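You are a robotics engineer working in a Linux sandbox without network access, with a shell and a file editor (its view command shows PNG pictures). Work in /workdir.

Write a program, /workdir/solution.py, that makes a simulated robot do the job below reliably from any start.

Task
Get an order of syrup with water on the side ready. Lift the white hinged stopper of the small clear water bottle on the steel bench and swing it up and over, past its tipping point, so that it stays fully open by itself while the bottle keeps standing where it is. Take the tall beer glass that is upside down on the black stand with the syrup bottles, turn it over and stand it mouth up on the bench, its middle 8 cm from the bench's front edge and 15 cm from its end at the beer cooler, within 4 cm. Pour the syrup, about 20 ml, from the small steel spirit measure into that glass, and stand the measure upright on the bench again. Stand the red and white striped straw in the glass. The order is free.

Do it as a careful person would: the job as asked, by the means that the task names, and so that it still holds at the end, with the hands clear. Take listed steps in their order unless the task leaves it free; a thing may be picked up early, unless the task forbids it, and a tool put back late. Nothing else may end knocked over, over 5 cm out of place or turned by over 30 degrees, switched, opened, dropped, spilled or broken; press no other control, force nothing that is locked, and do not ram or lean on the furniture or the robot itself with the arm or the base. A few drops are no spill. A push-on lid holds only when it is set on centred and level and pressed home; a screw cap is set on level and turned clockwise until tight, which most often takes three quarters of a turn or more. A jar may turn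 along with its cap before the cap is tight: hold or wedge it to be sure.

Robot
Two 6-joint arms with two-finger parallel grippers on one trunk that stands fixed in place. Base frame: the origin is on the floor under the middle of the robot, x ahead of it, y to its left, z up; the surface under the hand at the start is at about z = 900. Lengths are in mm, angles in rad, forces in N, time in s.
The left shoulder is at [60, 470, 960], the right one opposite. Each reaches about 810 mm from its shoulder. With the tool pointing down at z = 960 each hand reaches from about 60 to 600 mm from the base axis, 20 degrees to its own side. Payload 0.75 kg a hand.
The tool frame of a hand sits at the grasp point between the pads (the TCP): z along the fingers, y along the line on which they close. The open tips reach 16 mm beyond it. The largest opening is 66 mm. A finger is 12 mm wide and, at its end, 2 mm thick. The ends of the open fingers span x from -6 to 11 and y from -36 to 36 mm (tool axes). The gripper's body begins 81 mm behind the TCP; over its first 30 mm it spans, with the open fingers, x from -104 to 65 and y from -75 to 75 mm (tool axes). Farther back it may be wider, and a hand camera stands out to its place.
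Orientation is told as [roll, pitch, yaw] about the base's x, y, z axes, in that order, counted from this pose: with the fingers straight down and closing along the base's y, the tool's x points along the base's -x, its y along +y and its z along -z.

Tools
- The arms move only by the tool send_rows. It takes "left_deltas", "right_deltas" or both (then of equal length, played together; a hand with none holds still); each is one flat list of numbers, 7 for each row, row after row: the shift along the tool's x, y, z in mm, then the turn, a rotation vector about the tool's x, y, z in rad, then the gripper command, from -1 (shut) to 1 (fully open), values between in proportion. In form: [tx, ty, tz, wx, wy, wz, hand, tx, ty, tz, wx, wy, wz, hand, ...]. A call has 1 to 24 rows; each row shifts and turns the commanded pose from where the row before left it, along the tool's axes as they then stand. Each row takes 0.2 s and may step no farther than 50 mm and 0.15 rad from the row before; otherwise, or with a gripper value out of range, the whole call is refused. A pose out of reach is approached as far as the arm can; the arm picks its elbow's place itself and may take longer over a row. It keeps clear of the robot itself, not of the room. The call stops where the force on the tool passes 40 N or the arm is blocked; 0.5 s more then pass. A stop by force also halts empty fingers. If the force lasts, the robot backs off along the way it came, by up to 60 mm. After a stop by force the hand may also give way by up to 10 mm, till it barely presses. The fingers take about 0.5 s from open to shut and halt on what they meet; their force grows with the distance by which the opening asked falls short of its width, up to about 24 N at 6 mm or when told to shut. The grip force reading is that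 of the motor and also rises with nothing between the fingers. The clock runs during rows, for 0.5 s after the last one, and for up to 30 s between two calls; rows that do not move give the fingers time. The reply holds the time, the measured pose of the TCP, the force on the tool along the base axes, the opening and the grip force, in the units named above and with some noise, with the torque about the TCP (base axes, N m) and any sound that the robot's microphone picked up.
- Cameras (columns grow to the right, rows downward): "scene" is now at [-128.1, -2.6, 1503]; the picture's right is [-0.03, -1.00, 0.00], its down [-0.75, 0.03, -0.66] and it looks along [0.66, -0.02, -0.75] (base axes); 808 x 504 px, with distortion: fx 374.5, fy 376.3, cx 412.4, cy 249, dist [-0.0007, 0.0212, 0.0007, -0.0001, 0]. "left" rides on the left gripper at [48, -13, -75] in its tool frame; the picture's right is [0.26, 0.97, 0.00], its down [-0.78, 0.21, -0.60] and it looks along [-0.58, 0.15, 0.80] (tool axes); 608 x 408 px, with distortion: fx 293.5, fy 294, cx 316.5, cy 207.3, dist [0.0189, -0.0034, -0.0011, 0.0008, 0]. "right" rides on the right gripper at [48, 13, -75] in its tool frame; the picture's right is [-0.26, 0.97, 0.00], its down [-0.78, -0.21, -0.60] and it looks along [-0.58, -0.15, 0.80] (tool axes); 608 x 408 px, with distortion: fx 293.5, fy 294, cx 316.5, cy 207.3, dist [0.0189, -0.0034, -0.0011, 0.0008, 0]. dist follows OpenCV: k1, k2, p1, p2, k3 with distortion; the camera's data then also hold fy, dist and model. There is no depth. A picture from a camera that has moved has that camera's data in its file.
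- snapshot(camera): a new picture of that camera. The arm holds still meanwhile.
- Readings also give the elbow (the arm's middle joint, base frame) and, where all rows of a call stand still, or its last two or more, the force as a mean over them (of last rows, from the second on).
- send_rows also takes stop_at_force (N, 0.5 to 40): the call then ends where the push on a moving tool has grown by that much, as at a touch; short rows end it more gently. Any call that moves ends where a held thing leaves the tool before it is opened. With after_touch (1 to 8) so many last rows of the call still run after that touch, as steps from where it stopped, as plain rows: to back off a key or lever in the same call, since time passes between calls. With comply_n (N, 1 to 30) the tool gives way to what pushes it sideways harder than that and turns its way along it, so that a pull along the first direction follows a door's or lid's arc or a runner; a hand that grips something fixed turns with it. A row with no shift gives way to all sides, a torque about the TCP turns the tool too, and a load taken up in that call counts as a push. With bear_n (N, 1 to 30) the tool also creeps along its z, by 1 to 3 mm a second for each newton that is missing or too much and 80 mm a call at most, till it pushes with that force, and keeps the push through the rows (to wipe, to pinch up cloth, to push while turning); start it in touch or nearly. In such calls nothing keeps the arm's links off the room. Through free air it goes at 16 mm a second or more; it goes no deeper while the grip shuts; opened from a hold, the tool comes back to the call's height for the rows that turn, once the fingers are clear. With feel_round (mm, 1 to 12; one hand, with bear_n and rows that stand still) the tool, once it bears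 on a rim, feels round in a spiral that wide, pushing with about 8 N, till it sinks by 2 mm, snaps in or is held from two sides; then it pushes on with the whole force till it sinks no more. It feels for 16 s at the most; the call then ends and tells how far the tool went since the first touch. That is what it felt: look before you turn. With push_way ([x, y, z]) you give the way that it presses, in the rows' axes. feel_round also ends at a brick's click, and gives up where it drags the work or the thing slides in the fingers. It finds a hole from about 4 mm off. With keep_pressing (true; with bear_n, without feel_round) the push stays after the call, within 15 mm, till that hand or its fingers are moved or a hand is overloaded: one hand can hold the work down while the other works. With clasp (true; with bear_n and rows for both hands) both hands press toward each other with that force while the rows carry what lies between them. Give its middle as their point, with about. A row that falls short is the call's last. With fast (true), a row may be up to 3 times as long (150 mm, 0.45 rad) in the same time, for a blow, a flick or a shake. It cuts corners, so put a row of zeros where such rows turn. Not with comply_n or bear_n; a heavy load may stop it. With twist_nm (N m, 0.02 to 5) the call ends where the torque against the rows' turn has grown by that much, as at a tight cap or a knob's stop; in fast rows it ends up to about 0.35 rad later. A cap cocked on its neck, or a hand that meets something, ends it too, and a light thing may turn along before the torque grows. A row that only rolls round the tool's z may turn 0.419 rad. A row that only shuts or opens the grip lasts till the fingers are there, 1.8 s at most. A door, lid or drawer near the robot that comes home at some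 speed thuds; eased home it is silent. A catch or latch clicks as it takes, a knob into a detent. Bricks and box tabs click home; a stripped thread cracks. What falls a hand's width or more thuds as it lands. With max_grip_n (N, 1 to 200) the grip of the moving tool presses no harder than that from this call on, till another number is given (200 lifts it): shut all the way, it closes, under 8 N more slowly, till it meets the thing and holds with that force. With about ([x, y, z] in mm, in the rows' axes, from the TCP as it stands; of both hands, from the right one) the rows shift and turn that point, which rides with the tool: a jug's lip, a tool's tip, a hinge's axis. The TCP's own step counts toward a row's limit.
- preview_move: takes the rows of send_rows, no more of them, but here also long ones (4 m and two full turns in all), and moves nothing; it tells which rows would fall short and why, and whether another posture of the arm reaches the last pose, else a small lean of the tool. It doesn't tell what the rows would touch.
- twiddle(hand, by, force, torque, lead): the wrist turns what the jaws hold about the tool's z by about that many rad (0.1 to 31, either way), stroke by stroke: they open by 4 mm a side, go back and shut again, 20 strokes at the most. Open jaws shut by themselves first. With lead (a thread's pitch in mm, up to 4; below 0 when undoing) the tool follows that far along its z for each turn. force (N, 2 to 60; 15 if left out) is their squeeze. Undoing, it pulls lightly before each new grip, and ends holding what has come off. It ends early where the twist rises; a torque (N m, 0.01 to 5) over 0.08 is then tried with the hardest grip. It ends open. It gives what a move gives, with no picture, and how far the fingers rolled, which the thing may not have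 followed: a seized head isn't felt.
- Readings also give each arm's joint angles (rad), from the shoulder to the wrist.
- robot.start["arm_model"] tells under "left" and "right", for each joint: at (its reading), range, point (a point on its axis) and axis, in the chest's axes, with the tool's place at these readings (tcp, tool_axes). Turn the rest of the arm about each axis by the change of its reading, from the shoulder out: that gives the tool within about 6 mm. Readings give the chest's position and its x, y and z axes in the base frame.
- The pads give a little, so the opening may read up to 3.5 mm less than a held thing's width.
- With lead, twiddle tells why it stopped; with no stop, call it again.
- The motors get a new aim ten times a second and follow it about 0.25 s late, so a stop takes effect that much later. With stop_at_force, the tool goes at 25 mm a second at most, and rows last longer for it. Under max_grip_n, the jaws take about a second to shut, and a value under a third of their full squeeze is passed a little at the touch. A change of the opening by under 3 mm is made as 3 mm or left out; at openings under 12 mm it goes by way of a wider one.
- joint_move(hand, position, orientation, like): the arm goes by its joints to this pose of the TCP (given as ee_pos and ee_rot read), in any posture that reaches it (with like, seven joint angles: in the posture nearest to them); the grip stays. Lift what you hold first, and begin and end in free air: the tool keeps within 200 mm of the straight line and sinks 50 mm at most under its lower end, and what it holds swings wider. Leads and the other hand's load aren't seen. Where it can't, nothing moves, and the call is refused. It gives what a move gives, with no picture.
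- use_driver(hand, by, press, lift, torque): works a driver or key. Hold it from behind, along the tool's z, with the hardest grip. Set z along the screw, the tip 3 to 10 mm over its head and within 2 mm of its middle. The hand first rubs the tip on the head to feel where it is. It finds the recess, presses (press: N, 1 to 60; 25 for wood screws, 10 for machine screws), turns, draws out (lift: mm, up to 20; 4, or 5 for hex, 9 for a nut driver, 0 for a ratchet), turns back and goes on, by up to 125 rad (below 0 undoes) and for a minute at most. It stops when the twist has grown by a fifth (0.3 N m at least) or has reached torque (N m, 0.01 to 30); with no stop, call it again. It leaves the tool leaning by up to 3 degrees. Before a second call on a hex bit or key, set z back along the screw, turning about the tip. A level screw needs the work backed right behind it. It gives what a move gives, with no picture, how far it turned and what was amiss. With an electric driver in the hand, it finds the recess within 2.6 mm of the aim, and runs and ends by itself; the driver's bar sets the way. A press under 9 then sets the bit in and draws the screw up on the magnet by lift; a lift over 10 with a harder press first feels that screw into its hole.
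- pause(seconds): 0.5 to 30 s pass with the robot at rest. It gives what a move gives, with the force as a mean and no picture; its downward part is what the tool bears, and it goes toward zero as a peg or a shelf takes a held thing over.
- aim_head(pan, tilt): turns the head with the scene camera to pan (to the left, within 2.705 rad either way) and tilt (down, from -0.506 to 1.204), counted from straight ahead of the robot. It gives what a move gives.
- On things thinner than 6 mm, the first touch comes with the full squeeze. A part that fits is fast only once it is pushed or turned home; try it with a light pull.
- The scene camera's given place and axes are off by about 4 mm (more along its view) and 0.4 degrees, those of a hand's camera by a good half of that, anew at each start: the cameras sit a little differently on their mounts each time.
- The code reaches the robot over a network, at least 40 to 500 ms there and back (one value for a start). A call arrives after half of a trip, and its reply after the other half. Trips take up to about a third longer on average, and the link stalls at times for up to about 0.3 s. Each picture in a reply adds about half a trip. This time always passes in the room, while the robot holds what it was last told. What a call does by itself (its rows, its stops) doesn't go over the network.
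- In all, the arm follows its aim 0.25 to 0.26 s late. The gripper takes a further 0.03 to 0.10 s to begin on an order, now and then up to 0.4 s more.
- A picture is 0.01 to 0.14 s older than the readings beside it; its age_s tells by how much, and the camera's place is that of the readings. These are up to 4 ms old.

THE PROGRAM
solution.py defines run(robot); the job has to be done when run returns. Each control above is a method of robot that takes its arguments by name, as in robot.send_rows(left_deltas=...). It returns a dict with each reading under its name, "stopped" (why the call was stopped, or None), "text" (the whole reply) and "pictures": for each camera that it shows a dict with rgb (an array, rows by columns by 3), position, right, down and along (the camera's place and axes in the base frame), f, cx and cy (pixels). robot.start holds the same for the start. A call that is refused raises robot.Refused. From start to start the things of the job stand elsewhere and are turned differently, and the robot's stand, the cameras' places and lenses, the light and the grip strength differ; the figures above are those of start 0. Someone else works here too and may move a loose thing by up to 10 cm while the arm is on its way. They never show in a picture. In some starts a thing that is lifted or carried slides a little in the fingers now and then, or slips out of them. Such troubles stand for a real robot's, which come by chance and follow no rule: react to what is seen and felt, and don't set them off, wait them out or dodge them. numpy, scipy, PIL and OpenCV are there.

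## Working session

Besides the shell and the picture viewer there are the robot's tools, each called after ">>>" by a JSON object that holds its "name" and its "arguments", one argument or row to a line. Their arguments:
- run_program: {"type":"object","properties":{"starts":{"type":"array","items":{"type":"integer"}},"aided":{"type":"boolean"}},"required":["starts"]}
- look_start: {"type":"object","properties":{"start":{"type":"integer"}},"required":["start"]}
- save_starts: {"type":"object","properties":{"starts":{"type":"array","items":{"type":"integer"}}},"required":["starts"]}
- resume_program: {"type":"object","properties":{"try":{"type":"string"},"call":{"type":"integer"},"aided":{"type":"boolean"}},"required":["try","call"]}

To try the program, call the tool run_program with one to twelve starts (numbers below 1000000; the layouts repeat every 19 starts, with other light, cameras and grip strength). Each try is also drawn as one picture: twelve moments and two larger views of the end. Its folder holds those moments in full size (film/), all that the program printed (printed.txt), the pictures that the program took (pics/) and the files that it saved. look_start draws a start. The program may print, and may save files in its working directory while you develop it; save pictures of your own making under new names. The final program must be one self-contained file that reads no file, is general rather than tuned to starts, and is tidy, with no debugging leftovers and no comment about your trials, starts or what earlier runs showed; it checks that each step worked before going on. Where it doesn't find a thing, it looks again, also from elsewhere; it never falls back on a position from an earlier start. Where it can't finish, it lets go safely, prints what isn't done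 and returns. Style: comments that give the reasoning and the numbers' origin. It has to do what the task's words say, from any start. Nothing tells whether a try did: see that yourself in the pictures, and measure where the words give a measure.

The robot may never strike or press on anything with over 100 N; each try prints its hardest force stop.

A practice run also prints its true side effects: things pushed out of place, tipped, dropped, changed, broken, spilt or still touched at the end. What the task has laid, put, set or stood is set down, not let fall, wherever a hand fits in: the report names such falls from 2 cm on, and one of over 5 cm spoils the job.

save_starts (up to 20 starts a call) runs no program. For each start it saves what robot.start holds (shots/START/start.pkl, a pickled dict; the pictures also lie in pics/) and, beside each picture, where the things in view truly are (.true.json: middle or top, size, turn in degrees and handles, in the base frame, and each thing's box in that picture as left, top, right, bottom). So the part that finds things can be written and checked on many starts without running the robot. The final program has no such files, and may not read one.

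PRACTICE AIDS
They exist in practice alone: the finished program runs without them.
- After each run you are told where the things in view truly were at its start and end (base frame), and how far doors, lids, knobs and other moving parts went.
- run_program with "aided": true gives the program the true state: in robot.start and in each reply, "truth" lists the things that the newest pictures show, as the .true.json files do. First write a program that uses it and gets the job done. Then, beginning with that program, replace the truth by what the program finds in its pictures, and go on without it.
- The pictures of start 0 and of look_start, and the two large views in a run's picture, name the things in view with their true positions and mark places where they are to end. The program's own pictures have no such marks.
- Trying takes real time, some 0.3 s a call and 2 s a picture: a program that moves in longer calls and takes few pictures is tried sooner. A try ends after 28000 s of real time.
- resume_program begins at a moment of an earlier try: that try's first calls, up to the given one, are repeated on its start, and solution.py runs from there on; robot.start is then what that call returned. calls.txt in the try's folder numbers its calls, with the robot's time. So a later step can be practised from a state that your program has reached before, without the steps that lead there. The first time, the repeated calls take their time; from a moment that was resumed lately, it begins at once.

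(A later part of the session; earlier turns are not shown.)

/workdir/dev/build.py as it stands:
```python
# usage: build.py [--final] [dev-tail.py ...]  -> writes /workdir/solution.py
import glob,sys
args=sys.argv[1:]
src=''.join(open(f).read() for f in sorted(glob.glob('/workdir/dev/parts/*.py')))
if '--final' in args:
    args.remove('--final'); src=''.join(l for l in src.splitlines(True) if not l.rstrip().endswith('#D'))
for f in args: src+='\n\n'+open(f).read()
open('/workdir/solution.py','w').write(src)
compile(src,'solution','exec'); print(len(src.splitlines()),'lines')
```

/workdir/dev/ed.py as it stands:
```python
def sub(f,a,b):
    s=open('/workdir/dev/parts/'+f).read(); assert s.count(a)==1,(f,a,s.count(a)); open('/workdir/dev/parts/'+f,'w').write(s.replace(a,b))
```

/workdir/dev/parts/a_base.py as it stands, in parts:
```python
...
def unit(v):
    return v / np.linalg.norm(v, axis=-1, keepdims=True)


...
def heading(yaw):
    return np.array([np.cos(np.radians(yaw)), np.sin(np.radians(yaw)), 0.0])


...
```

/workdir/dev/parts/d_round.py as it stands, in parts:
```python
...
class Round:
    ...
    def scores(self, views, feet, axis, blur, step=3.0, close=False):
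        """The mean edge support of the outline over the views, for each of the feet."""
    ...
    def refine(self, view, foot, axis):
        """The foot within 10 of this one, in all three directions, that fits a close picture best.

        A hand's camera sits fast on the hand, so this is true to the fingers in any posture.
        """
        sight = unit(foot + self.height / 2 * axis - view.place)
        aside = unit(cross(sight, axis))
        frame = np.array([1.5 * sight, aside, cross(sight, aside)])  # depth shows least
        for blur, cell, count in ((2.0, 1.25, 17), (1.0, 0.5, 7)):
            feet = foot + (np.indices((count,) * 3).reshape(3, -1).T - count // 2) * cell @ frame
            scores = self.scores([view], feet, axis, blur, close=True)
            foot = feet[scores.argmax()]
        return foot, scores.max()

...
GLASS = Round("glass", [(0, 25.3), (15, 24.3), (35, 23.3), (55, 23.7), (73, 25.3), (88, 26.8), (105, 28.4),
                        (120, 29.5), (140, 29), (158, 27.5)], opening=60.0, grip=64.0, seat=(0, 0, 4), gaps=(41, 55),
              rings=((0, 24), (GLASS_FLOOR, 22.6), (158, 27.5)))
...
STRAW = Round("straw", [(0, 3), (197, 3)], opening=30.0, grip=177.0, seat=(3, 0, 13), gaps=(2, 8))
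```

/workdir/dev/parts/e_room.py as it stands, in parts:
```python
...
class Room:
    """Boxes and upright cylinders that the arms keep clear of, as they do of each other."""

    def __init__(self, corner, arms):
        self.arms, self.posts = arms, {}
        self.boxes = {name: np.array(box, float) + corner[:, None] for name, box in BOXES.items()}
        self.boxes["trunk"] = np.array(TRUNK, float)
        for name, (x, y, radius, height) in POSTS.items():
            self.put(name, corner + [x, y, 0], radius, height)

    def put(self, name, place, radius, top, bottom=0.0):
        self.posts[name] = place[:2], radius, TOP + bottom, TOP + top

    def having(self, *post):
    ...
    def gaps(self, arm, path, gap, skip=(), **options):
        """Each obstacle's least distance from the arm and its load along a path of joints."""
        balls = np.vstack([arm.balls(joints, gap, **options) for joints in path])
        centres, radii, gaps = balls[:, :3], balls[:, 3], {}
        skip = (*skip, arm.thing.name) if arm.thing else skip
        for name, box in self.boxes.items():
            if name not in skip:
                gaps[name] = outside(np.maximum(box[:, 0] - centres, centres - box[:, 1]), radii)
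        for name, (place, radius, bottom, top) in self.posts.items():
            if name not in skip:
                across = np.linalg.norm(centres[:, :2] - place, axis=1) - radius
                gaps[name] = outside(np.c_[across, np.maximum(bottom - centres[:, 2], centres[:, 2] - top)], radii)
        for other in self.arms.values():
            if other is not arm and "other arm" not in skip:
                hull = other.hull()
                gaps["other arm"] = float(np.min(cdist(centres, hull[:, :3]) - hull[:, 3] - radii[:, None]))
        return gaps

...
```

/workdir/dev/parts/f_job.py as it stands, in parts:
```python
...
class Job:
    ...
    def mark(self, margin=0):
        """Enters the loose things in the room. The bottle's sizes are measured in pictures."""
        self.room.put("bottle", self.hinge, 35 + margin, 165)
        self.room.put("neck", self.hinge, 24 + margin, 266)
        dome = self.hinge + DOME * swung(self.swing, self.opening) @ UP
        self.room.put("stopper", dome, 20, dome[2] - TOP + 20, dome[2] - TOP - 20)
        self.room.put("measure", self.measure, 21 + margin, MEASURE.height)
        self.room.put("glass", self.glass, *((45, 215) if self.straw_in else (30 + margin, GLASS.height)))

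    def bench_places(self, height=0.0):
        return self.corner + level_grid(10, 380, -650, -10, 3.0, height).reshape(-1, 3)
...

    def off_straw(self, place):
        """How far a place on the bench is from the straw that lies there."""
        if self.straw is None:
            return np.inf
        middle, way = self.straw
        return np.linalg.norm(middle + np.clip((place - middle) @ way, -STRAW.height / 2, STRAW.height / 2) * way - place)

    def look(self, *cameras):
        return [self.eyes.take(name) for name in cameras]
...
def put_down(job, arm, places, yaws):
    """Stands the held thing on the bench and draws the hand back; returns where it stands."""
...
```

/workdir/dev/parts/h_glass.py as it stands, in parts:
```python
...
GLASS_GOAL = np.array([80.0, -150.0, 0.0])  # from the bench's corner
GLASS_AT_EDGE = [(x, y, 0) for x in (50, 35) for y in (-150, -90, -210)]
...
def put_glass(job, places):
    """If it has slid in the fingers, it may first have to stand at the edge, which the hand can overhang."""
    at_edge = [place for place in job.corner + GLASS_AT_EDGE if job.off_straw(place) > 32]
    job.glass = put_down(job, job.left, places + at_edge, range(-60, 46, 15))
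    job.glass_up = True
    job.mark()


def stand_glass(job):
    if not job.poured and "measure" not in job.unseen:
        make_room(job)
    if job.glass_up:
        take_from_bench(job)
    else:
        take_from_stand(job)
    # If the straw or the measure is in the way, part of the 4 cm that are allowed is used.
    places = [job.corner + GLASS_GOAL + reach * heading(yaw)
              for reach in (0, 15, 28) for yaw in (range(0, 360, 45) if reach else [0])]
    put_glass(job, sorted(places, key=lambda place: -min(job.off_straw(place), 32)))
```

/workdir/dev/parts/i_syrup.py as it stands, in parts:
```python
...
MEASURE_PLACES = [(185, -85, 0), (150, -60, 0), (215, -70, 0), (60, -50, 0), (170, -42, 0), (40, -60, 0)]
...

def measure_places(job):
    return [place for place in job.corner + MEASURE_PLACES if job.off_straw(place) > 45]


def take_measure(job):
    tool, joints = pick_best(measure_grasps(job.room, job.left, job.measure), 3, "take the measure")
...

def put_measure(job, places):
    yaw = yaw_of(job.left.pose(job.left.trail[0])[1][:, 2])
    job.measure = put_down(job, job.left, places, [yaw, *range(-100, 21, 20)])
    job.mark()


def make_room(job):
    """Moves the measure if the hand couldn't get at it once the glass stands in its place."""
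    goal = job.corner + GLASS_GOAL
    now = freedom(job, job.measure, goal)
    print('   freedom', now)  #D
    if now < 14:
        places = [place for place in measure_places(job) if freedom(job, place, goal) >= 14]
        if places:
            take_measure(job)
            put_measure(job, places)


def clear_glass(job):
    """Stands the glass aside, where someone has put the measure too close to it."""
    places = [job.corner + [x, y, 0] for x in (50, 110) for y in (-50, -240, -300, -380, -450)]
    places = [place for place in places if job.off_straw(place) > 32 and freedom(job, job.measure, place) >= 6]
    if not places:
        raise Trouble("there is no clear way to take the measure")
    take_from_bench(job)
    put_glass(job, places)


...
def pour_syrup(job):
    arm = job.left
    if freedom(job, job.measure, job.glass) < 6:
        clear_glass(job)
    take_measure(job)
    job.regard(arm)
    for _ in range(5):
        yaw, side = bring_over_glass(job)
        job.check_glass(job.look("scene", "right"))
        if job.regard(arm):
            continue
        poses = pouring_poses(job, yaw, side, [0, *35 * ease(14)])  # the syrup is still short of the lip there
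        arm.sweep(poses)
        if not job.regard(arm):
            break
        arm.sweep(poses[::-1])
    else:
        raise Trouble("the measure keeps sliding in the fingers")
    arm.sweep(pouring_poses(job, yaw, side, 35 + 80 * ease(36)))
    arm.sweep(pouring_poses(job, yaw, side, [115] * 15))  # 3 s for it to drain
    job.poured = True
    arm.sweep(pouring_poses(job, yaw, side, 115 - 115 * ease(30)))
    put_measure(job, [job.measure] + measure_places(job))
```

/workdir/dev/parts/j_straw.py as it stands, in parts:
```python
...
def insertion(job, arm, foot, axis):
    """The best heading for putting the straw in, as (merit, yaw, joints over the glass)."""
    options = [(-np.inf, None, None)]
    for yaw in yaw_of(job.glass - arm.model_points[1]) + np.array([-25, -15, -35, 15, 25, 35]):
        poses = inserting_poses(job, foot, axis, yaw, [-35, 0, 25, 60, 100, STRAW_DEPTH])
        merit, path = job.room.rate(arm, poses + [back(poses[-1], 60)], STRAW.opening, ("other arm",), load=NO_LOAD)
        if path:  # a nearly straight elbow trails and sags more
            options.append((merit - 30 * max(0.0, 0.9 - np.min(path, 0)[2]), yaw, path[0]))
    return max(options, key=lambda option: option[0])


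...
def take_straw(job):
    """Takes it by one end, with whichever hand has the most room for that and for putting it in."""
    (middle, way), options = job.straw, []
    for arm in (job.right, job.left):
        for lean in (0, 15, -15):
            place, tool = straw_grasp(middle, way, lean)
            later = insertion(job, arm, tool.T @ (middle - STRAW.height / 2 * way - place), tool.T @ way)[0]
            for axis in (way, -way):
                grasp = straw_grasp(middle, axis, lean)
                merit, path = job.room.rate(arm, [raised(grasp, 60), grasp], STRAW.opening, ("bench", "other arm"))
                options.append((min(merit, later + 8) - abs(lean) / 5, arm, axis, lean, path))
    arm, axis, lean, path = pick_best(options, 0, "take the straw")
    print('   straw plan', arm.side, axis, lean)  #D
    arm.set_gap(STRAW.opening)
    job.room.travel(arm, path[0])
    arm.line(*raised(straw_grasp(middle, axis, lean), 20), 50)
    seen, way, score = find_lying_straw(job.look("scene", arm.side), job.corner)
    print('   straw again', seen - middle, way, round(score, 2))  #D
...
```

```bash
cd /workdir/dev; cp -r parts parts_024; python3 - <<'E'
from ed import sub
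sub('d_round.py','''        A hand's camera sits fast on the hand, so this is true to the fingers in any posture.
        """
        sight''','''        A hand's camera sits fast on the hand, so this is true to the fingers in any posture. Its
        height is known to some 3 mm, and a larger change of that has to be earned.
        """
        height, sight''')
sub('d_round.py','height, sight = unit(foot + self.height','level_z, sight = foot[2], unit(foot + self.height')
sub('d_round.py','''            scores = self.scores([view], feet, axis, blur, close=True)
''','''            scores = self.scores([view], feet, axis, blur, close=True) - 0.001 * (feet[:, 2] - level_z) ** 2
''')
sub('e_room.py','''    """Boxes and upright cylinders that the arms keep clear of, as they do of each other."""

    def __init__(self, corner, arms):
        self.arms, self.posts = arms, {}
''','''    """Boxes, upright cylinders and the lying straw; the arms keep clear of them and of each other."""

    def __init__(self, corner, arms):
        self.arms, self.posts, self.straw = arms, {}, None
''')
sub('e_room.py','''        for other in self.arms.values():
            if other is not arm''','''        if self.straw and "straw" not in skip:  # 10 in radius, or it would pass between the balls
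            middle, way = self.straw
            nearest = middle + np.clip((centres - middle) @ way, -STRAW.height / 2, STRAW.height / 2)[:, None] * way
            gaps["straw"] = float(np.min(np.linalg.norm(centres - nearest, axis=1) - radii)) - 10
        for other in self.arms.values():
            if other is not arm''')
sub('f_job.py','''(30 + margin, GLASS.height)))
''','''(30 + margin, GLASS.height)))
        self.room.straw = self.straw
''')
sub('f_job.py','''    def off_straw(self, place):
        """How far a place on the bench is from the straw that lies there."""
        if self.straw is None:
            return np.inf
        middle, way = self.straw
        return np.linalg.norm(middle + np.clip((place - middle) @ way, -STRAW.height / 2, STRAW.height / 2) * way - place)

''','')
sub('h_glass.py','''    at_edge = [place for place in job.corner + GLASS_AT_EDGE if job.off_straw(place) > 32]
    job.glass = put_down(job, job.left, places + at_edge, range(-60, 46, 15))''','''    job.glass = put_down(job, job.left, [*places, *job.corner + GLASS_AT_EDGE], range(-60, 46, 15))''')
sub('h_glass.py','''    places = [job.corner + GLASS_GOAL + reach * heading(yaw)
              for reach in (0, 15, 28) for yaw in (range(0, 360, 45) if reach else [0])]
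    put_glass(job, sorted(places, key=lambda place: -min(job.off_straw(place), 32)))''','''    put_glass(job, [job.corner + GLASS_GOAL + reach * heading(yaw)
                    for reach in (0, 15, 28) for yaw in (range(0, 360, 45) if reach else [0])])''')
sub('i_syrup.py','''def measure_places(job):
    return [place for place in job.corner + MEASURE_PLACES if job.off_straw(place) > 45]


''','')
sub('i_syrup.py','for place in measure_places(job) if freedom','for place in job.corner + MEASURE_PLACES if freedom')
sub('i_syrup.py','if job.off_straw(place) > 32 and freedom','if freedom')
sub('i_syrup.py','''def put_measure(job, places):
    yaw =''','''def put_measure(job, places=None):
    """Unless told where, it goes back to its place if the hand has room there."""
    places = places or [job.measure, *job.corner + MEASURE_PLACES]
    yaw =''')
sub('i_syrup.py','put_measure(job, [job.measure] + measure_places(job))','put_measure(job)')
sub('k_run.py','put_measure(job, [job.measure] + measure_places(job))','put_measure(job)')
sub('j_straw.py','''STRAW.opening, ("bench", "other arm"))''','''STRAW.opening,
                                            ("bench", "straw", "other arm"))''')
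E
grep -n "off_straw\|measure_places" parts/*; (python3 k1.py 0 1 2 3 4 5 6 7 8 9 > /tmp/k_a.txt 2>&1 &); python3 k1.py 10 11 12 13 14 15 16 17 18 > /tmp/k_b.txt 2>&1; sleep 45; cat > ks.sh <<'E'
cat /tmp/k_a.txt /tmp/k_b.txt | awk '/^== /{printf "\n%s %s: ",$2,$3} /plan (take|put|pour|stand|push|hold)/{printf "%s%s ",substr($2,1,2) substr($4,1,2),"=" $NF} /Break|Giving|Not done|ready|Error/{printf "%s ",$0} /^time/{printf "%s",$2}' | cut -c1-250
E
sh ks.sh
```

```text
start 0: pust=30.0 hobo=28.4 tame=11.5 stme=12.0 tagl=5.1 stgl=26.2 tame=30.0 po13=13.4 stme=22.4 tast=17.9 pust=24.8 The order is ready. 423
start 1: pust=30.0 hobo=30.0 tagl=6.2 stgl=26.3 tame=30.0 po13=13.1 stme=22.2 tast=27.0 pust=24.8 The order is ready. 388
start 2: pust=30.0 hobo=30.0 tagl=6.2 stgl=26.3 tame=30.0 po13=13.1 stme=22.1 tast=27.0 pust=24.8 The order is ready. 392
start 3: pust=28.0 hobo=30.0 tagl=6.5 stgl=29.5 tame=20.6 po13=13.4 stme=21.7 tast=27.0 pust=24.0 The order is ready. 383
start 4: pust=30.0 hobo=30.0 tagl=6.5 stgl=26.3 tame=14.7 po13=13.1 stme=21.6 tast=27.0 pust=24.9 The order is ready. 383
start 5: pust=30.0 hobo=30.0 tame=30.0 stme=28.3 tagl=5.1 stgl=26.3 tame=30.0 po13=13.4 stme=22.5 tast=27.0 pust=24.8 The order is ready. 421
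start 6: pust=30.0 hobo=30.0 tagl=6.5 stgl=26.3 tame=18.7 po13=13.1 stme=21.7 tast=27.0 pust=24.9 The order is ready. 384
start 7: pust=30.0 hobo=30.0 tagl=6.5 stgl=26.3 tame=26.7 po12=12.9 stme=18.9 tast=27.0 pust=24.8 The order is ready. 390
start 8: pust=30.0 hobo=30.0 tame=30.0 stme=29.7 tagl=5.1 stgl=29.5 tame=30.0 po13=13.4 stme=22.4 tast=27.0 pust=24.9 The order is ready. 409
start 9: pust=30.0 hobo=30.0 tame=30.0 stme=29.7 tagl=5.1 stgl=29.5 tame=30.0 po13=13.4 stme=22.4 tast=27.0 pust=24.9 The order is ready. 410
start 10: pust=30.0 hobo=30.0 tagl=5.1 stgl=26.3 tame=30.0 po13=13.4 stme=22.4 tast=27.0 pust=24.8 The order is ready. 392
start 11: pust=26.0 hobo=30.0 tagl=6.5 stgl=29.5 tame=25.2 po13=13.4 stme=22.5 tast=21.8 pust=14.0 The order is ready. 377
start 12: pust=30.0 hobo=30.0 tagl=5.1 stgl=29.5 tame=28.1 po13=13.1 stme=21.9 tast=27.0 pust=24.9 The order is ready. 383
start 13: pust=26.0 hobo=30.0 tagl=6.2 stgl=29.5 tame=30.0 po13=13.1 stme=22.2 tast=27.0 pust=24.6 The order is ready. 370
start 14: pust=30.0 hobo=28.4 tagl=6.5 stgl=26.3 tame=30.0 po13=13.4 stme=22.5 tast=27.0 pust=24.9 The order is ready. 382
start 15: pust=30.0 hobo=30.0 tame=29.8 stme=29.7 tagl=5.1 stgl=26.3 tame=30.0 po13=13.4 stme=22.5 tast=27.0 pust=24.8 The order is ready. 425
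start 16: pust=30.0 hobo=30.0 tame=29.5 stme=29.2 tagl=5.1 stgl=26.4 tame=30.0 po13=13.4 stme=22.4 tast=27.0 pust=24.8 The order is ready. 419
start 17: pust=30.0 hobo=30.0 tame=30.0 stme=29.3 tagl=5.1 stgl=26.3 tame=30.0 po13=13.4 stme=22.4 tast=27.0 pust=24.9 The order is ready. 422
start 18: pust=26.0 hobo=30.0 tame=30.0 stme=28.9 tagl=5.1 stgl=29.5 tame=30.0 po13=13.4 stme=22.3 tast=27.0 pust=24.7 The order is ready. 411
```

```bash
cd /workdir/dev; python3 - <<'E'
from ed import sub
sub('d_round.py','level_z, sight = foot[2], unit(foot + self.height / 2 * axis - view.place)\n','known_z = foot[2]\n        sight = unit(foot + self.height / 2 * axis - view.place)\n')
sub('d_round.py','- level_z)','- known_z)')
E
python3 build.py logger.py
```

```text
1917 lines
```

>>> {"name": "run_program", "arguments": {
  "starts": [126,127,128,129,130,131,132,134,135,136,137,138],
  "aided": true
}}

```text
start 126: the program ran to its end; ended at 406 s after 183 calls; force stops 0; side effects: none; picture: runs/025_start126/film.png
truly, at the start (base frame, mm): swing stopper middle [498.0, -20.0, 1143.0], turned to 0.0 degrees (shut 0.0, open 125.0); tall beer glass middle [588.0, 451.0, 979.0], turned 75.0 degrees; steel work bench top [670.0, -460.0, 900.0], turned -90.0 degrees; spirit measure middle [466.0, 191.0, 944.0], turned -95.0 degrees; paper straw middle [371.0, -46.0, 903.0], turned 152.0 degrees; black steel stand middle [784.0, 620.0, 450.0], turned -90.0 degrees; water flow lever middle [485.0, 563.0, 1274.0], turned to 80.0 degrees (shut 0.0, open 90.0); faceted tumbler middle [446.0, 601.0, 1021.0], turned -80.0 degrees; chilled water tap handle middle [453.0, 598.0, 1339.0], turned to 0.0 degrees (shut 0.0, open 48.0); paper towel middle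 [469.0, 638.0, 971.0], its own corners [[396.0, 775.0, 973.0], [396.0, 519.0, 947.0], [542.0, 512.0, 950.0], [542.0, 775.0, 974.0]], 96% lying open; drip tray grid middle [469.0, 651.0, 970.0], turned -90.0 degrees; beer tap handle middle [453.0, 683.0, 1345.0], turned to 0.0 degrees (shut 0.0, open 48.0); syrup bottle cap middle [666.0, 431.0, 1206.0], turned -48.0 degrees; bar spoon middle [585.0, -360.0, 904.0], turned -90.0 degrees; peach syrup bottle middle [666.0, 431.0, 1058.0], turned -48.0 degrees; braided beer hose middle [452.0, 512.0, 768.0]
truly, at the end (base frame, mm): swing stopper middle [469.0, -24.0, 1088.0], turned to 125.0 degrees (shut 0.0, open 125.0); tall beer glass middle [386.0, 136.0, 979.0], turned -10.0 degrees; spirit measure middle [465.0, 188.0, 944.0], turned -96.0 degrees; paper straw middle [380.0, 127.0, 1010.0], turned -128.0 degrees; black steel stand middle [784.0, 620.0, 450.0], turned -90.0 degrees; small water bottle middle [496.0, -24.0, 1023.0], turned -91.0 degrees; syrup bottle cap middle [666.0, 431.0, 1206.0], turned -48.0 degrees; card reader cancel key middle [605.0, 206.0, 925.0], slid to -0.0 (shut 0.0, open 2.0); card reader zero key middle [607.0, 190.0, 925.0], slid to -0.0 (shut 0.0, open 2.0); card reader seven key middle [621.0, 208.0, 928.0], slid to -0.0 (shut 0.0, open 2.0); card reader enter key middle [609.0, 173.0, 925.0], slid to -0.0 (shut 0.0, open 2.0); card reader eight key middle [623.0, 192.0, 928.0], slid to -0.0 (shut 0.0, open 2.0); chilled water tap handle middle [453.0, 598.0, 1339.0], turned to 0.0 degrees (shut 0.0, open 48.0); card reader four key middle [637.0, 211.0, 931.0], slid to -0.0 (shut 0.0, open 2.0); peach syrup bottle middle [666.0, 431.0, 1058.0], turned -48.0 degrees; card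 reader nine key middle [626.0, 176.0, 928.0], slid to -0.0 (shut 0.0, open 2.0)
truly, parts that move: swing stopper turns from 0 (shut) to 125 (open) degrees: 0 at the start, 0 to 125 on the way, 125 at the end; water flow lever turns from 0 (shut) to 90 (open) degrees: 80 at the start, 80 to 80 on the way, 80 at the end; chilled water tap handle turns from 0 (shut) to 48 (open) degrees: 0 at the start, 0 to 0 on the way, 0 at the end; beer tap handle turns from 0 (shut) to 48 (open) degrees: 0 at the start, 0 to 0 on the way, 0 at the end; card reader cancel key slides from 0 (shut) to 2 (open) mm: -0 at the start, -0 to -0 on the way, -0 at the end; card reader zero key slides from 0 (shut) to 2 (open) mm: -0 at the start, -0 to -0 on the way, -0 at the end; card reader enter key slides from 0 (shut) to 2 (open) mm: -0 at the start, -0 to -0 on the way, -0 at the end; card reader seven key slides from 0 (shut) to 2 (open) mm: -0 at the start, -0 to -0 on the way, -0 at the end
The order is ready.

start 127: the program ran to its end; ended at 414 s after 189 calls; force stops 0; side effects: none; picture: runs/025_start127/film.png
truly, at the start (base frame, mm): swing stopper middle [548.0, -20.0, 1143.0], turned to 0.0 degrees (shut 0.0, open 125.0); tall beer glass middle [638.0, 451.0, 979.0], turned 75.0 degrees; steel work bench top [720.0, -460.0, 900.0], turned -90.0 degrees; spirit measure middle [568.0, 199.0, 944.0], turned 0.0 degrees; paper straw middle [444.0, -39.0, 903.0], turned -123.0 degrees; black steel stand middle [834.0, 620.0, 450.0], turned -90.0 degrees; faceted tumbler middle [496.0, 601.0, 1021.0], turned -80.0 degrees; water flow lever middle [535.0, 563.0, 1274.0], turned to 80.0 degrees (shut 0.0, open 90.0); chilled water tap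 handle middle [503.0, 598.0, 1339.0], turned to 0.0 degrees (shut 0.0, open 48.0); beer flow lever middle [535.0, 648.0, 1274.0], turned to 80.0 degrees (shut 0.0, open 90.0); paper towel middle [519.0, 638.0, 971.0], its own corners [[446.0, 775.0, 973.0], [446.0, 519.0, 947.0], [592.0, 512.0, 950.0], [592.0, 775.0, 974.0]], 96% lying open; drip tray grid middle [519.0, 651.0, 970.0], turned -90.0 degrees; beer tap handle middle [503.0, 683.0, 1345.0], turned to 0.0 degrees (shut 0.0, open 48.0); syrup bottle cap middle [716.0, 431.0, 1206.0], turned -48.0 degrees; bar spoon middle [635.0, -360.0, 904.0], turned -90.0 degrees; peach syrup bottle middle [716.0, 431.0, 1058.0], turned -48.0 degrees
truly, at the end (base frame, mm): swing stopper middle [525.0, -16.0, 1088.0], turned to 125.0 degrees (shut 0.0, open 125.0); tall beer glass middle [442.0, 137.0, 979.0], turned -10.0 degrees; spirit measure middle [569.0, 197.0, 944.0], turned 7.0 degrees; paper straw middle [435.0, 131.0, 1009.0], turned -147.0 degrees; black steel stand middle [834.0, 620.0, 450.0], turned -90.0 degrees; small water bottle middle [552.0, -18.0, 1023.0], turned -93.0 degrees; water flow lever middle [535.0, 563.0, 1274.0], turned to 80.0 degrees (shut 0.0, open 90.0); syrup bottle cap middle [716.0, 431.0, 1206.0], turned -48.0 degrees; card reader cancel key middle [655.0, 206.0, 925.0], slid to -0.0 (shut 0.0, open 2.0); card reader zero key middle [657.0, 190.0, 925.0], slid to -0.0 (shut 0.0, open 2.0); card reader seven key middle [671.0, 208.0, 928.0], slid to -0.0 (shut 0.0, open 2.0); card reader enter key middle [659.0, 173.0, 925.0], slid to -0.0 (shut 0.0, open 2.0); card reader eight key middle [673.0, 192.0, 928.0], slid to -0.0 (shut 0.0, open 2.0); chilled water tap handle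 middle [503.0, 598.0, 1339.0], turned to 0.0 degrees (shut 0.0, open 48.0); card reader four key middle [687.0, 211.0, 931.0], slid to -0.0 (shut 0.0, open 2.0); peach syrup bottle middle [716.0, 431.0, 1058.0], turned -48.0 degrees
truly, parts that move: swing stopper turns from 0 (shut) to 125 (open) degrees: 0 at the start, 0 to 125 on the way, 125 at the end; water flow lever turns from 0 (shut) to 90 (open) degrees: 80 at the start, 80 to 80 on the way, 80 at the end; chilled water tap handle turns from 0 (shut) to 48 (open) degrees: 0 at the start, 0 to 0 on the way, 0 at the end; beer flow lever turns from 0 (shut) to 90 (open) degrees: 80 at the start, 80 to 80 on the way, 80 at the end; beer tap handle turns from 0 (shut) to 48 (open) degrees: 0 at the start, 0 to 0 on the way, 0 at the end; card reader zero key slides from 0 (shut) to 2 (open) mm: -0 at the start, -0 to -0 on the way, -0 at the end; card reader enter key slides from 0 (shut) to 2 (open) mm: -0 at the start, -0 to -0 on the way, -0 at the end; card reader cancel key slides from 0 (shut) to 2 (open) mm: -0 at the start, -0 to -0 on the way, -0 at the end
The order is ready.

start 128: the program ran to its end; ended at 448 s after 202 calls; force stops 0; side effects: none; picture: runs/025_start128/film.png
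truly, at the start (base frame, mm): swing stopper middle [448.0, -70.0, 1143.0], turned to 0.0 degrees (shut 0.0, open 125.0); tall beer glass middle [538.0, 401.0, 979.0], turned 75.0 degrees; steel work bench top [620.0, -510.0, 900.0], turned -90.0 degrees; spirit measure middle [466.0, 134.0, 944.0], turned 64.0 degrees; paper straw middle [317.0, -212.0, 903.0], turned -164.0 degrees; black steel stand middle [733.0, 570.0, 450.0], turned -90.0 degrees; water flow lever middle [435.0, 513.0, 1274.0], turned to 80.0 degrees (shut 0.0, open 90.0); faceted tumbler middle [396.0, 551.0, 1021.0], turned -80.0 degrees; paper towel middle [419.0, 588.0, 971.0], its own corners [[346.0, 725.0, 973.0], [346.0, 469.0, 947.0], [492.0, 462.0, 950.0], [492.0, 725.0, 974.0]], 96% lying open; drip tray grid middle [419.0, 601.0, 970.0], turned -90.0 degrees; syrup bottle cap middle [616.0, 381.0, 1206.0], turned -48.0 degrees; bar spoon middle [535.0, -410.0, 904.0], turned -90.0 degrees; peach syrup bottle middle [616.0, 381.0, 1058.0], turned -48.0 degrees; braided beer hose middle [402.0, 462.0, 768.0]; tongs middle [625.0, -486.0, 915.0], turned -90.0 degrees; bucket bail middle [356.0, 595.0, 771.0], turned to -0.0 degrees (shut 0.0, open 170.0)
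truly, at the end (base frame, mm): swing stopper middle [423.0, -71.0, 1088.0], turned to 125.0 degrees (shut 0.0, open 125.0); tall beer glass middle [343.0, 90.0, 979.0], turned -1.0 degrees; spirit measure middle [468.0, 134.0, 944.0], turned 71.0 degrees; paper straw middle [332.0, 85.0, 1010.0], turned -149.0 degrees; black steel stand middle [733.0, 570.0, 450.0], turned -90.0 degrees; small water bottle middle [450.0, -71.0, 1023.0], turned -91.0 degrees; syrup bottle cap middle [616.0, 381.0, 1206.0], turned -48.0 degrees; card reader cancel key middle [555.0, 156.0, 925.0], slid to -0.0 (shut 0.0, open 2.0); card reader zero key middle [557.0, 140.0, 925.0], slid to -0.0 (shut 0.0, open 2.0); card reader seven key middle [571.0, 158.0, 928.0], slid to -0.0 (shut 0.0, open 2.0); card reader enter key middle [559.0, 123.0, 925.0], slid to -0.0 (shut 0.0, open 2.0); chilled water tap handle middle [403.0, 548.0, 1339.0], turned to 0.0 degrees (shut 0.0, open 48.0); card reader eight key middle [573.0, 142.0, 928.0], slid to -0.0 (shut 0.0, open 2.0); peach syrup bottle middle [616.0, 381.0, 1058.0], turned -48.0 degrees; card reader four key middle [587.0, 161.0, 931.0], slid to -0.0 (shut 0.0, open 2.0); faceted tumbler middle [396.0, 551.0, 1021.0], turned -80.0 degrees
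truly, parts that move: swing stopper turns from 0 (shut) to 125 (open) degrees: 0 at the start, 0 to 125 on the way, 125 at the end; water flow lever turns from 0 (shut) to 90 (open) degrees: 80 at the start, 80 to 80 on the way, 80 at the end; bucket bail turns from 0 (shut) to 170 (open) degrees: -0 at the start, -0 to -0 on the way, -0 at the end; chilled water tap handle turns from 0 (shut) to 48 (open) degrees: 0 at the start, 0 to 0 on the way, 0 at the end; beer tap handle turns from 0 (shut) to 48 (open) degrees: 0 at the start, 0 to 0 on the way, 0 at the end; card reader enter key slides from 0 (shut) to 2 (open) mm: -0 at the start, -0 to -0 on the way, -0 at the end; card reader seven key slides from 0 (shut) to 2 (open) mm: -0 at the start, -0 to -0 on the way, -0 at the end; card reader eight key slides from 0 (shut) to 2 (open) mm: -0 at the start, -0 to -0 on the way, -0 at the end
The order is ready.

start 129: the program ran to its end; ended at 519 s after 205 calls; force stops 0; side effects: none; picture: runs/025_start129/film.png
truly, at the start (base frame, mm): swing stopper middle [448.0, -20.0, 1143.0], turned to 0.0 degrees (shut 0.0, open 125.0); tall beer glass middle [538.0, 451.0, 979.0], turned 75.0 degrees; steel work bench top [620.0, -460.0, 900.0], turned -90.0 degrees; spirit measure middle [460.0, 72.0, 944.0], turned 145.0 degrees; paper straw middle [297.0, -19.0, 903.0], turned 76.0 degrees; black steel stand middle [733.0, 620.0, 450.0], turned -90.0 degrees; water flow lever middle [435.0, 563.0, 1274.0], turned to 80.0 degrees (shut 0.0, open 90.0); faceted tumbler middle [396.0, 601.0, 1021.0], turned -80.0 degrees; paper towel middle [419.0, 638.0, 971.0], its own corners [[346.0, 775.0, 973.0], [346.0, 519.0, 947.0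], [492.0, 512.0, 950.0], [492.0, 775.0, 974.0]], 96% lying open; drip tray grid middle [419.0, 651.0, 970.0], turned -90.0 degrees; syrup bottle cap middle [616.0, 431.0, 1206.0], turned -48.0 degrees; peach syrup bottle middle [616.0, 431.0, 1058.0], turned -48.0 degrees; bar spoon middle [535.0, -360.0, 904.0], turned -90.0 degrees; syrup bottle cap middle [701.0, 432.0, 1206.0], turned -28.0 degrees; braided beer hose middle [402.0, 512.0, 768.0]; tongs middle [625.0, -436.0, 915.0], turned -90.0 degrees
truly, at the end (base frame, mm): swing stopper middle [421.0, -22.0, 1088.0], turned to 125.0 degrees (shut 0.0, open 125.0); tall beer glass middle [352.0, 137.0, 979.0], turned -26.0 degrees; spirit measure middle [449.0, 201.0, 944.0], turned 146.0 degrees; paper straw middle [344.0, 130.0, 1010.0], turned 43.0 degrees; black steel stand middle [733.0, 620.0, 450.0], turned -90.0 degrees; small water bottle middle [448.0, -22.0, 1023.0], turned -91.0 degrees; syrup bottle cap middle [616.0, 431.0, 1206.0], turned -48.0 degrees; card reader cancel key middle [555.0, 206.0, 925.0], slid to -0.0 (shut 0.0, open 2.0); card reader zero key middle [557.0, 190.0, 925.0], slid to -0.0 (shut 0.0, open 2.0); card reader seven key middle [571.0, 208.0, 928.0], slid to -0.0 (shut 0.0, open 2.0); chilled water tap handle middle [403.0, 598.0, 1339.0], turned to 0.0 degrees (shut 0.0, open 48.0); card reader enter key middle [559.0, 173.0, 925.0], slid to -0.0 (shut 0.0, open 2.0); card reader eight key middle [573.0, 192.0, 928.0], slid to -0.0 (shut 0.0, open 2.0); peach syrup bottle middle [616.0, 431.0, 1058.0], turned -48.0 degrees; card reader four key middle [587.0, 211.0, 931.0], slid to -0.0 (shut 0.0, open 2.0); faceted tumbler middle [396.0, 601.0, 1021.0], turned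 -80.0 degrees
truly, parts that move: swing stopper turns from 0 (shut) to 125 (open) degrees: 0 at the start, 0 to 125 on the way, 125 at the end; water flow lever turns from 0 (shut) to 90 (open) degrees: 80 at the start, 80 to 80 on the way, 80 at the end; chilled water tap handle turns from 0 (shut) to 48 (open) degrees: 0 at the start, 0 to 0 on the way, 0 at the end; beer tap handle turns from 0 (shut) to 48 (open) degrees: 0 at the start, 0 to 0 on the way, 0 at the end; card reader cancel key slides from 0 (shut) to 2 (open) mm: -0 at the start, -0 to -0 on the way, -0 at the end; card reader zero key slides from 0 (shut) to 2 (open) mm: -0 at the start, -0 to -0 on the way, -0 at the end; card reader enter key slides from 0 (shut) to 2 (open) mm: -0 at the start, -0 to -0 on the way, -0 at the end; card reader seven key slides from 0 (shut) to 2 (open) mm: -0 at the start, -0 to -0 on the way, -0 at the end
The order is ready.

start 130: the program ran to its end; ended at 473 s after 213 calls; force stops 0; side effects: none; picture: runs/025_start130/film.png
truly, at the start (base frame, mm): swing stopper middle [448.0, -20.0, 1143.0], turned to 0.0 degrees (shut 0.0, open 125.0); tall beer glass middle [538.0, 451.0, 979.0], turned 75.0 degrees; steel work bench top [620.0, -460.0, 900.0], turned -90.0 degrees; spirit measure middle [487.0, 111.0, 944.0], turned -135.0 degrees; paper straw middle [297.0, -108.0, 903.0], turned -90.0 degrees; black steel stand middle [733.0, 620.0, 450.0], turned -90.0 degrees; water flow lever middle [435.0, 563.0, 1274.0], turned to 80.0 degrees (shut 0.0, open 90.0); faceted tumbler middle [396.0, 601.0, 1021.0], turned -80.0 degrees; paper towel middle [419.0, 638.0, 971.0], its own corners [[346.0, 775.0, 973.0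], [346.0, 519.0, 947.0], [492.0, 512.0, 950.0], [492.0, 775.0, 974.0]], 96% lying open; drip tray grid middle [419.0, 651.0, 970.0], turned -90.0 degrees; syrup bottle cap middle [616.0, 431.0, 1206.0], turned -48.0 degrees; peach syrup bottle middle [616.0, 431.0, 1058.0], turned -48.0 degrees; bar spoon middle [535.0, -360.0, 904.0], turned -90.0 degrees; syrup bottle cap middle [701.0, 432.0, 1206.0], turned -28.0 degrees; braided beer hose middle [402.0, 512.0, 768.0]; tongs middle [625.0, -436.0, 915.0], turned -90.0 degrees
truly, at the end (base frame, mm): swing stopper middle [423.0, -20.0, 1088.0], turned to 125.0 degrees (shut 0.0, open 125.0); tall beer glass middle [335.0, 137.0, 979.0], turned -5.0 degrees; spirit measure middle [446.0, 201.0, 944.0], turned -135.0 degrees; paper straw middle [330.0, 128.0, 1010.0], turned -130.0 degrees; black steel stand middle [733.0, 620.0, 450.0], turned -90.0 degrees; small water bottle middle [450.0, -21.0, 1023.0], turned -92.0 degrees; syrup bottle cap middle [616.0, 431.0, 1206.0], turned -48.0 degrees; card reader cancel key middle [555.0, 206.0, 925.0], slid to -0.0 (shut 0.0, open 2.0); card reader zero key middle [557.0, 190.0, 925.0], slid to -0.0 (shut 0.0, open 2.0); card reader seven key middle [571.0, 208.0, 928.0], slid to -0.0 (shut 0.0, open 2.0); card reader enter key middle [559.0, 173.0, 925.0], slid to -0.0 (shut 0.0, open 2.0); chilled water tap handle middle [403.0, 598.0, 1339.0], turned to 0.0 degrees (shut 0.0, open 48.0); card reader eight key middle [573.0, 192.0, 928.0], slid to -0.0 (shut 0.0, open 2.0); peach syrup bottle middle [616.0, 431.0, 1058.0], turned -48.0 degrees; card reader four key middle [587.0, 211.0, 931.0], slid to -0.0 (shut 0.0, open 2.0); card reader nine key middle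 [576.0, 176.0, 928.0], slid to -0.0 (shut 0.0, open 2.0)
truly, parts that move: swing stopper turns from 0 (shut) to 125 (open) degrees: 0 at the start, 0 to 125 on the way, 125 at the end; water flow lever turns from 0 (shut) to 90 (open) degrees: 80 at the start, 80 to 80 on the way, 80 at the end; card reader cancel key slides from 0 (shut) to 2 (open) mm: -0 at the start, -0 to -0 on the way, -0 at the end; card reader zero key slides from 0 (shut) to 2 (open) mm: -0 at the start, -0 to -0 on the way, -0 at the end; card reader enter key slides from 0 (shut) to 2 (open) mm: -0 at the start, -0 to -0 on the way, -0 at the end; card reader seven key slides from 0 (shut) to 2 (open) mm: -0 at the start, -0 to -0 on the way, -0 at the end; top drawer slides from 0 (shut) to 475 (open) mm: 0 at the start, 0 to 0 on the way, 0 at the end; card reader eight key slides from 0 (shut) to 2 (open) mm: -0 at the start, -0 to -0 on the way, -0 at the end
The order is ready.

start 131: the program ran to its end; ended at 492 s after 213 calls; force stops 0; side effects: none; picture: runs/025_start131/film.png
truly, at the start (base frame, mm): swing stopper middle [448.0, -20.0, 1143.0], turned to 0.0 degrees (shut 0.0, open 125.0); tall beer glass middle [538.0, 451.0, 979.0], turned 75.0 degrees; steel work bench top [620.0, -460.0, 900.0], turned -90.0 degrees; spirit measure middle [429.0, 73.0, 944.0], turned -54.0 degrees; paper straw middle [335.0, -141.0, 903.0], turned -7.0 degrees; black steel stand middle [733.0, 620.0, 450.0], turned -90.0 degrees; faceted tumbler middle [396.0, 601.0, 1021.0], turned -80.0 degrees; chilled water tap handle middle [403.0, 598.0, 1339.0], turned to 0.0 degrees (shut 0.0, open 48.0); paper towel middle [419.0, 638.0, 971.0], its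 own corners [[346.0, 775.0, 973.0], [346.0, 519.0, 947.0], [492.0, 512.0, 950.0], [492.0, 775.0, 974.0]], 96% lying open; drip tray grid middle [419.0, 651.0, 970.0], turned -90.0 degrees; syrup bottle cap middle [616.0, 431.0, 1206.0], turned -48.0 degrees; peach syrup bottle middle [616.0, 431.0, 1058.0], turned -48.0 degrees; bar spoon middle [535.0, -360.0, 904.0], turned -90.0 degrees; syrup bottle cap middle [701.0, 432.0, 1206.0], turned -28.0 degrees; braided beer hose middle [402.0, 512.0, 768.0]; tongs middle [625.0, -436.0, 915.0], turned -90.0 degrees
truly, at the end (base frame, mm): swing stopper middle [424.0, -21.0, 1088.0], turned to 125.0 degrees (shut 0.0, open 125.0); tall beer glass middle [340.0, 137.0, 979.0], turned -9.0 degrees; spirit measure middle [447.0, 202.0, 944.0], turned -56.0 degrees; paper straw middle [332.0, 132.0, 1010.0], turned 30.0 degrees; black steel stand middle [733.0, 620.0, 450.0], turned -90.0 degrees; small water bottle middle [450.0, -21.0, 1023.0], turned -91.0 degrees; syrup bottle cap middle [616.0, 431.0, 1206.0], turned -48.0 degrees; card reader cancel key middle [555.0, 206.0, 925.0], slid to -0.0 (shut 0.0, open 2.0); card reader zero key middle [557.0, 190.0, 925.0], slid to -0.0 (shut 0.0, open 2.0); card reader seven key middle [571.0, 208.0, 928.0], slid to -0.0 (shut 0.0, open 2.0); chilled water tap handle middle [403.0, 598.0, 1339.0], turned to 0.0 degrees (shut 0.0, open 48.0); card reader enter key middle [559.0, 173.0, 925.0], slid to -0.0 (shut 0.0, open 2.0); card reader eight key middle [573.0, 192.0, 928.0], slid to -0.0 (shut 0.0, open 2.0); peach syrup bottle middle [616.0, 431.0, 1058.0], turned -48.0 degrees; card reader four key middle [587.0, 211.0, 931.0], slid to -0.0 (shut 0.0, open 2.0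); faceted tumbler middle [396.0, 601.0, 1021.0], turned -80.0 degrees
truly, parts that move: swing stopper turns from 0 (shut) to 125 (open) degrees: 0 at the start, 0 to 125 on the way, 125 at the end; chilled water tap handle turns from 0 (shut) to 48 (open) degrees: 0 at the start, 0 to 0 on the way, 0 at the end; beer tap handle turns from 0 (shut) to 48 (open) degrees: 0 at the start, 0 to 0 on the way, 0 at the end; card reader cancel key slides from 0 (shut) to 2 (open) mm: -0 at the start, -0 to -0 on the way, -0 at the end; card reader zero key slides from 0 (shut) to 2 (open) mm: -0 at the start, -0 to -0 on the way, -0 at the end; card reader enter key slides from 0 (shut) to 2 (open) mm: -0 at the start, -0 to -0 on the way, -0 at the end; top drawer slides from 0 (shut) to 475 (open) mm: 0 at the start, 0 to 0 on the way, 0 at the end; card reader five key slides from 0 (shut) to 2 (open) mm: -0 at the start, -0 to -0 on the way, -0 at the end
The order is ready.

start 132: the program ran to its end; ended at 416 s after 193 calls; force stops 0; side effects: none; picture: runs/025_start132/film.png
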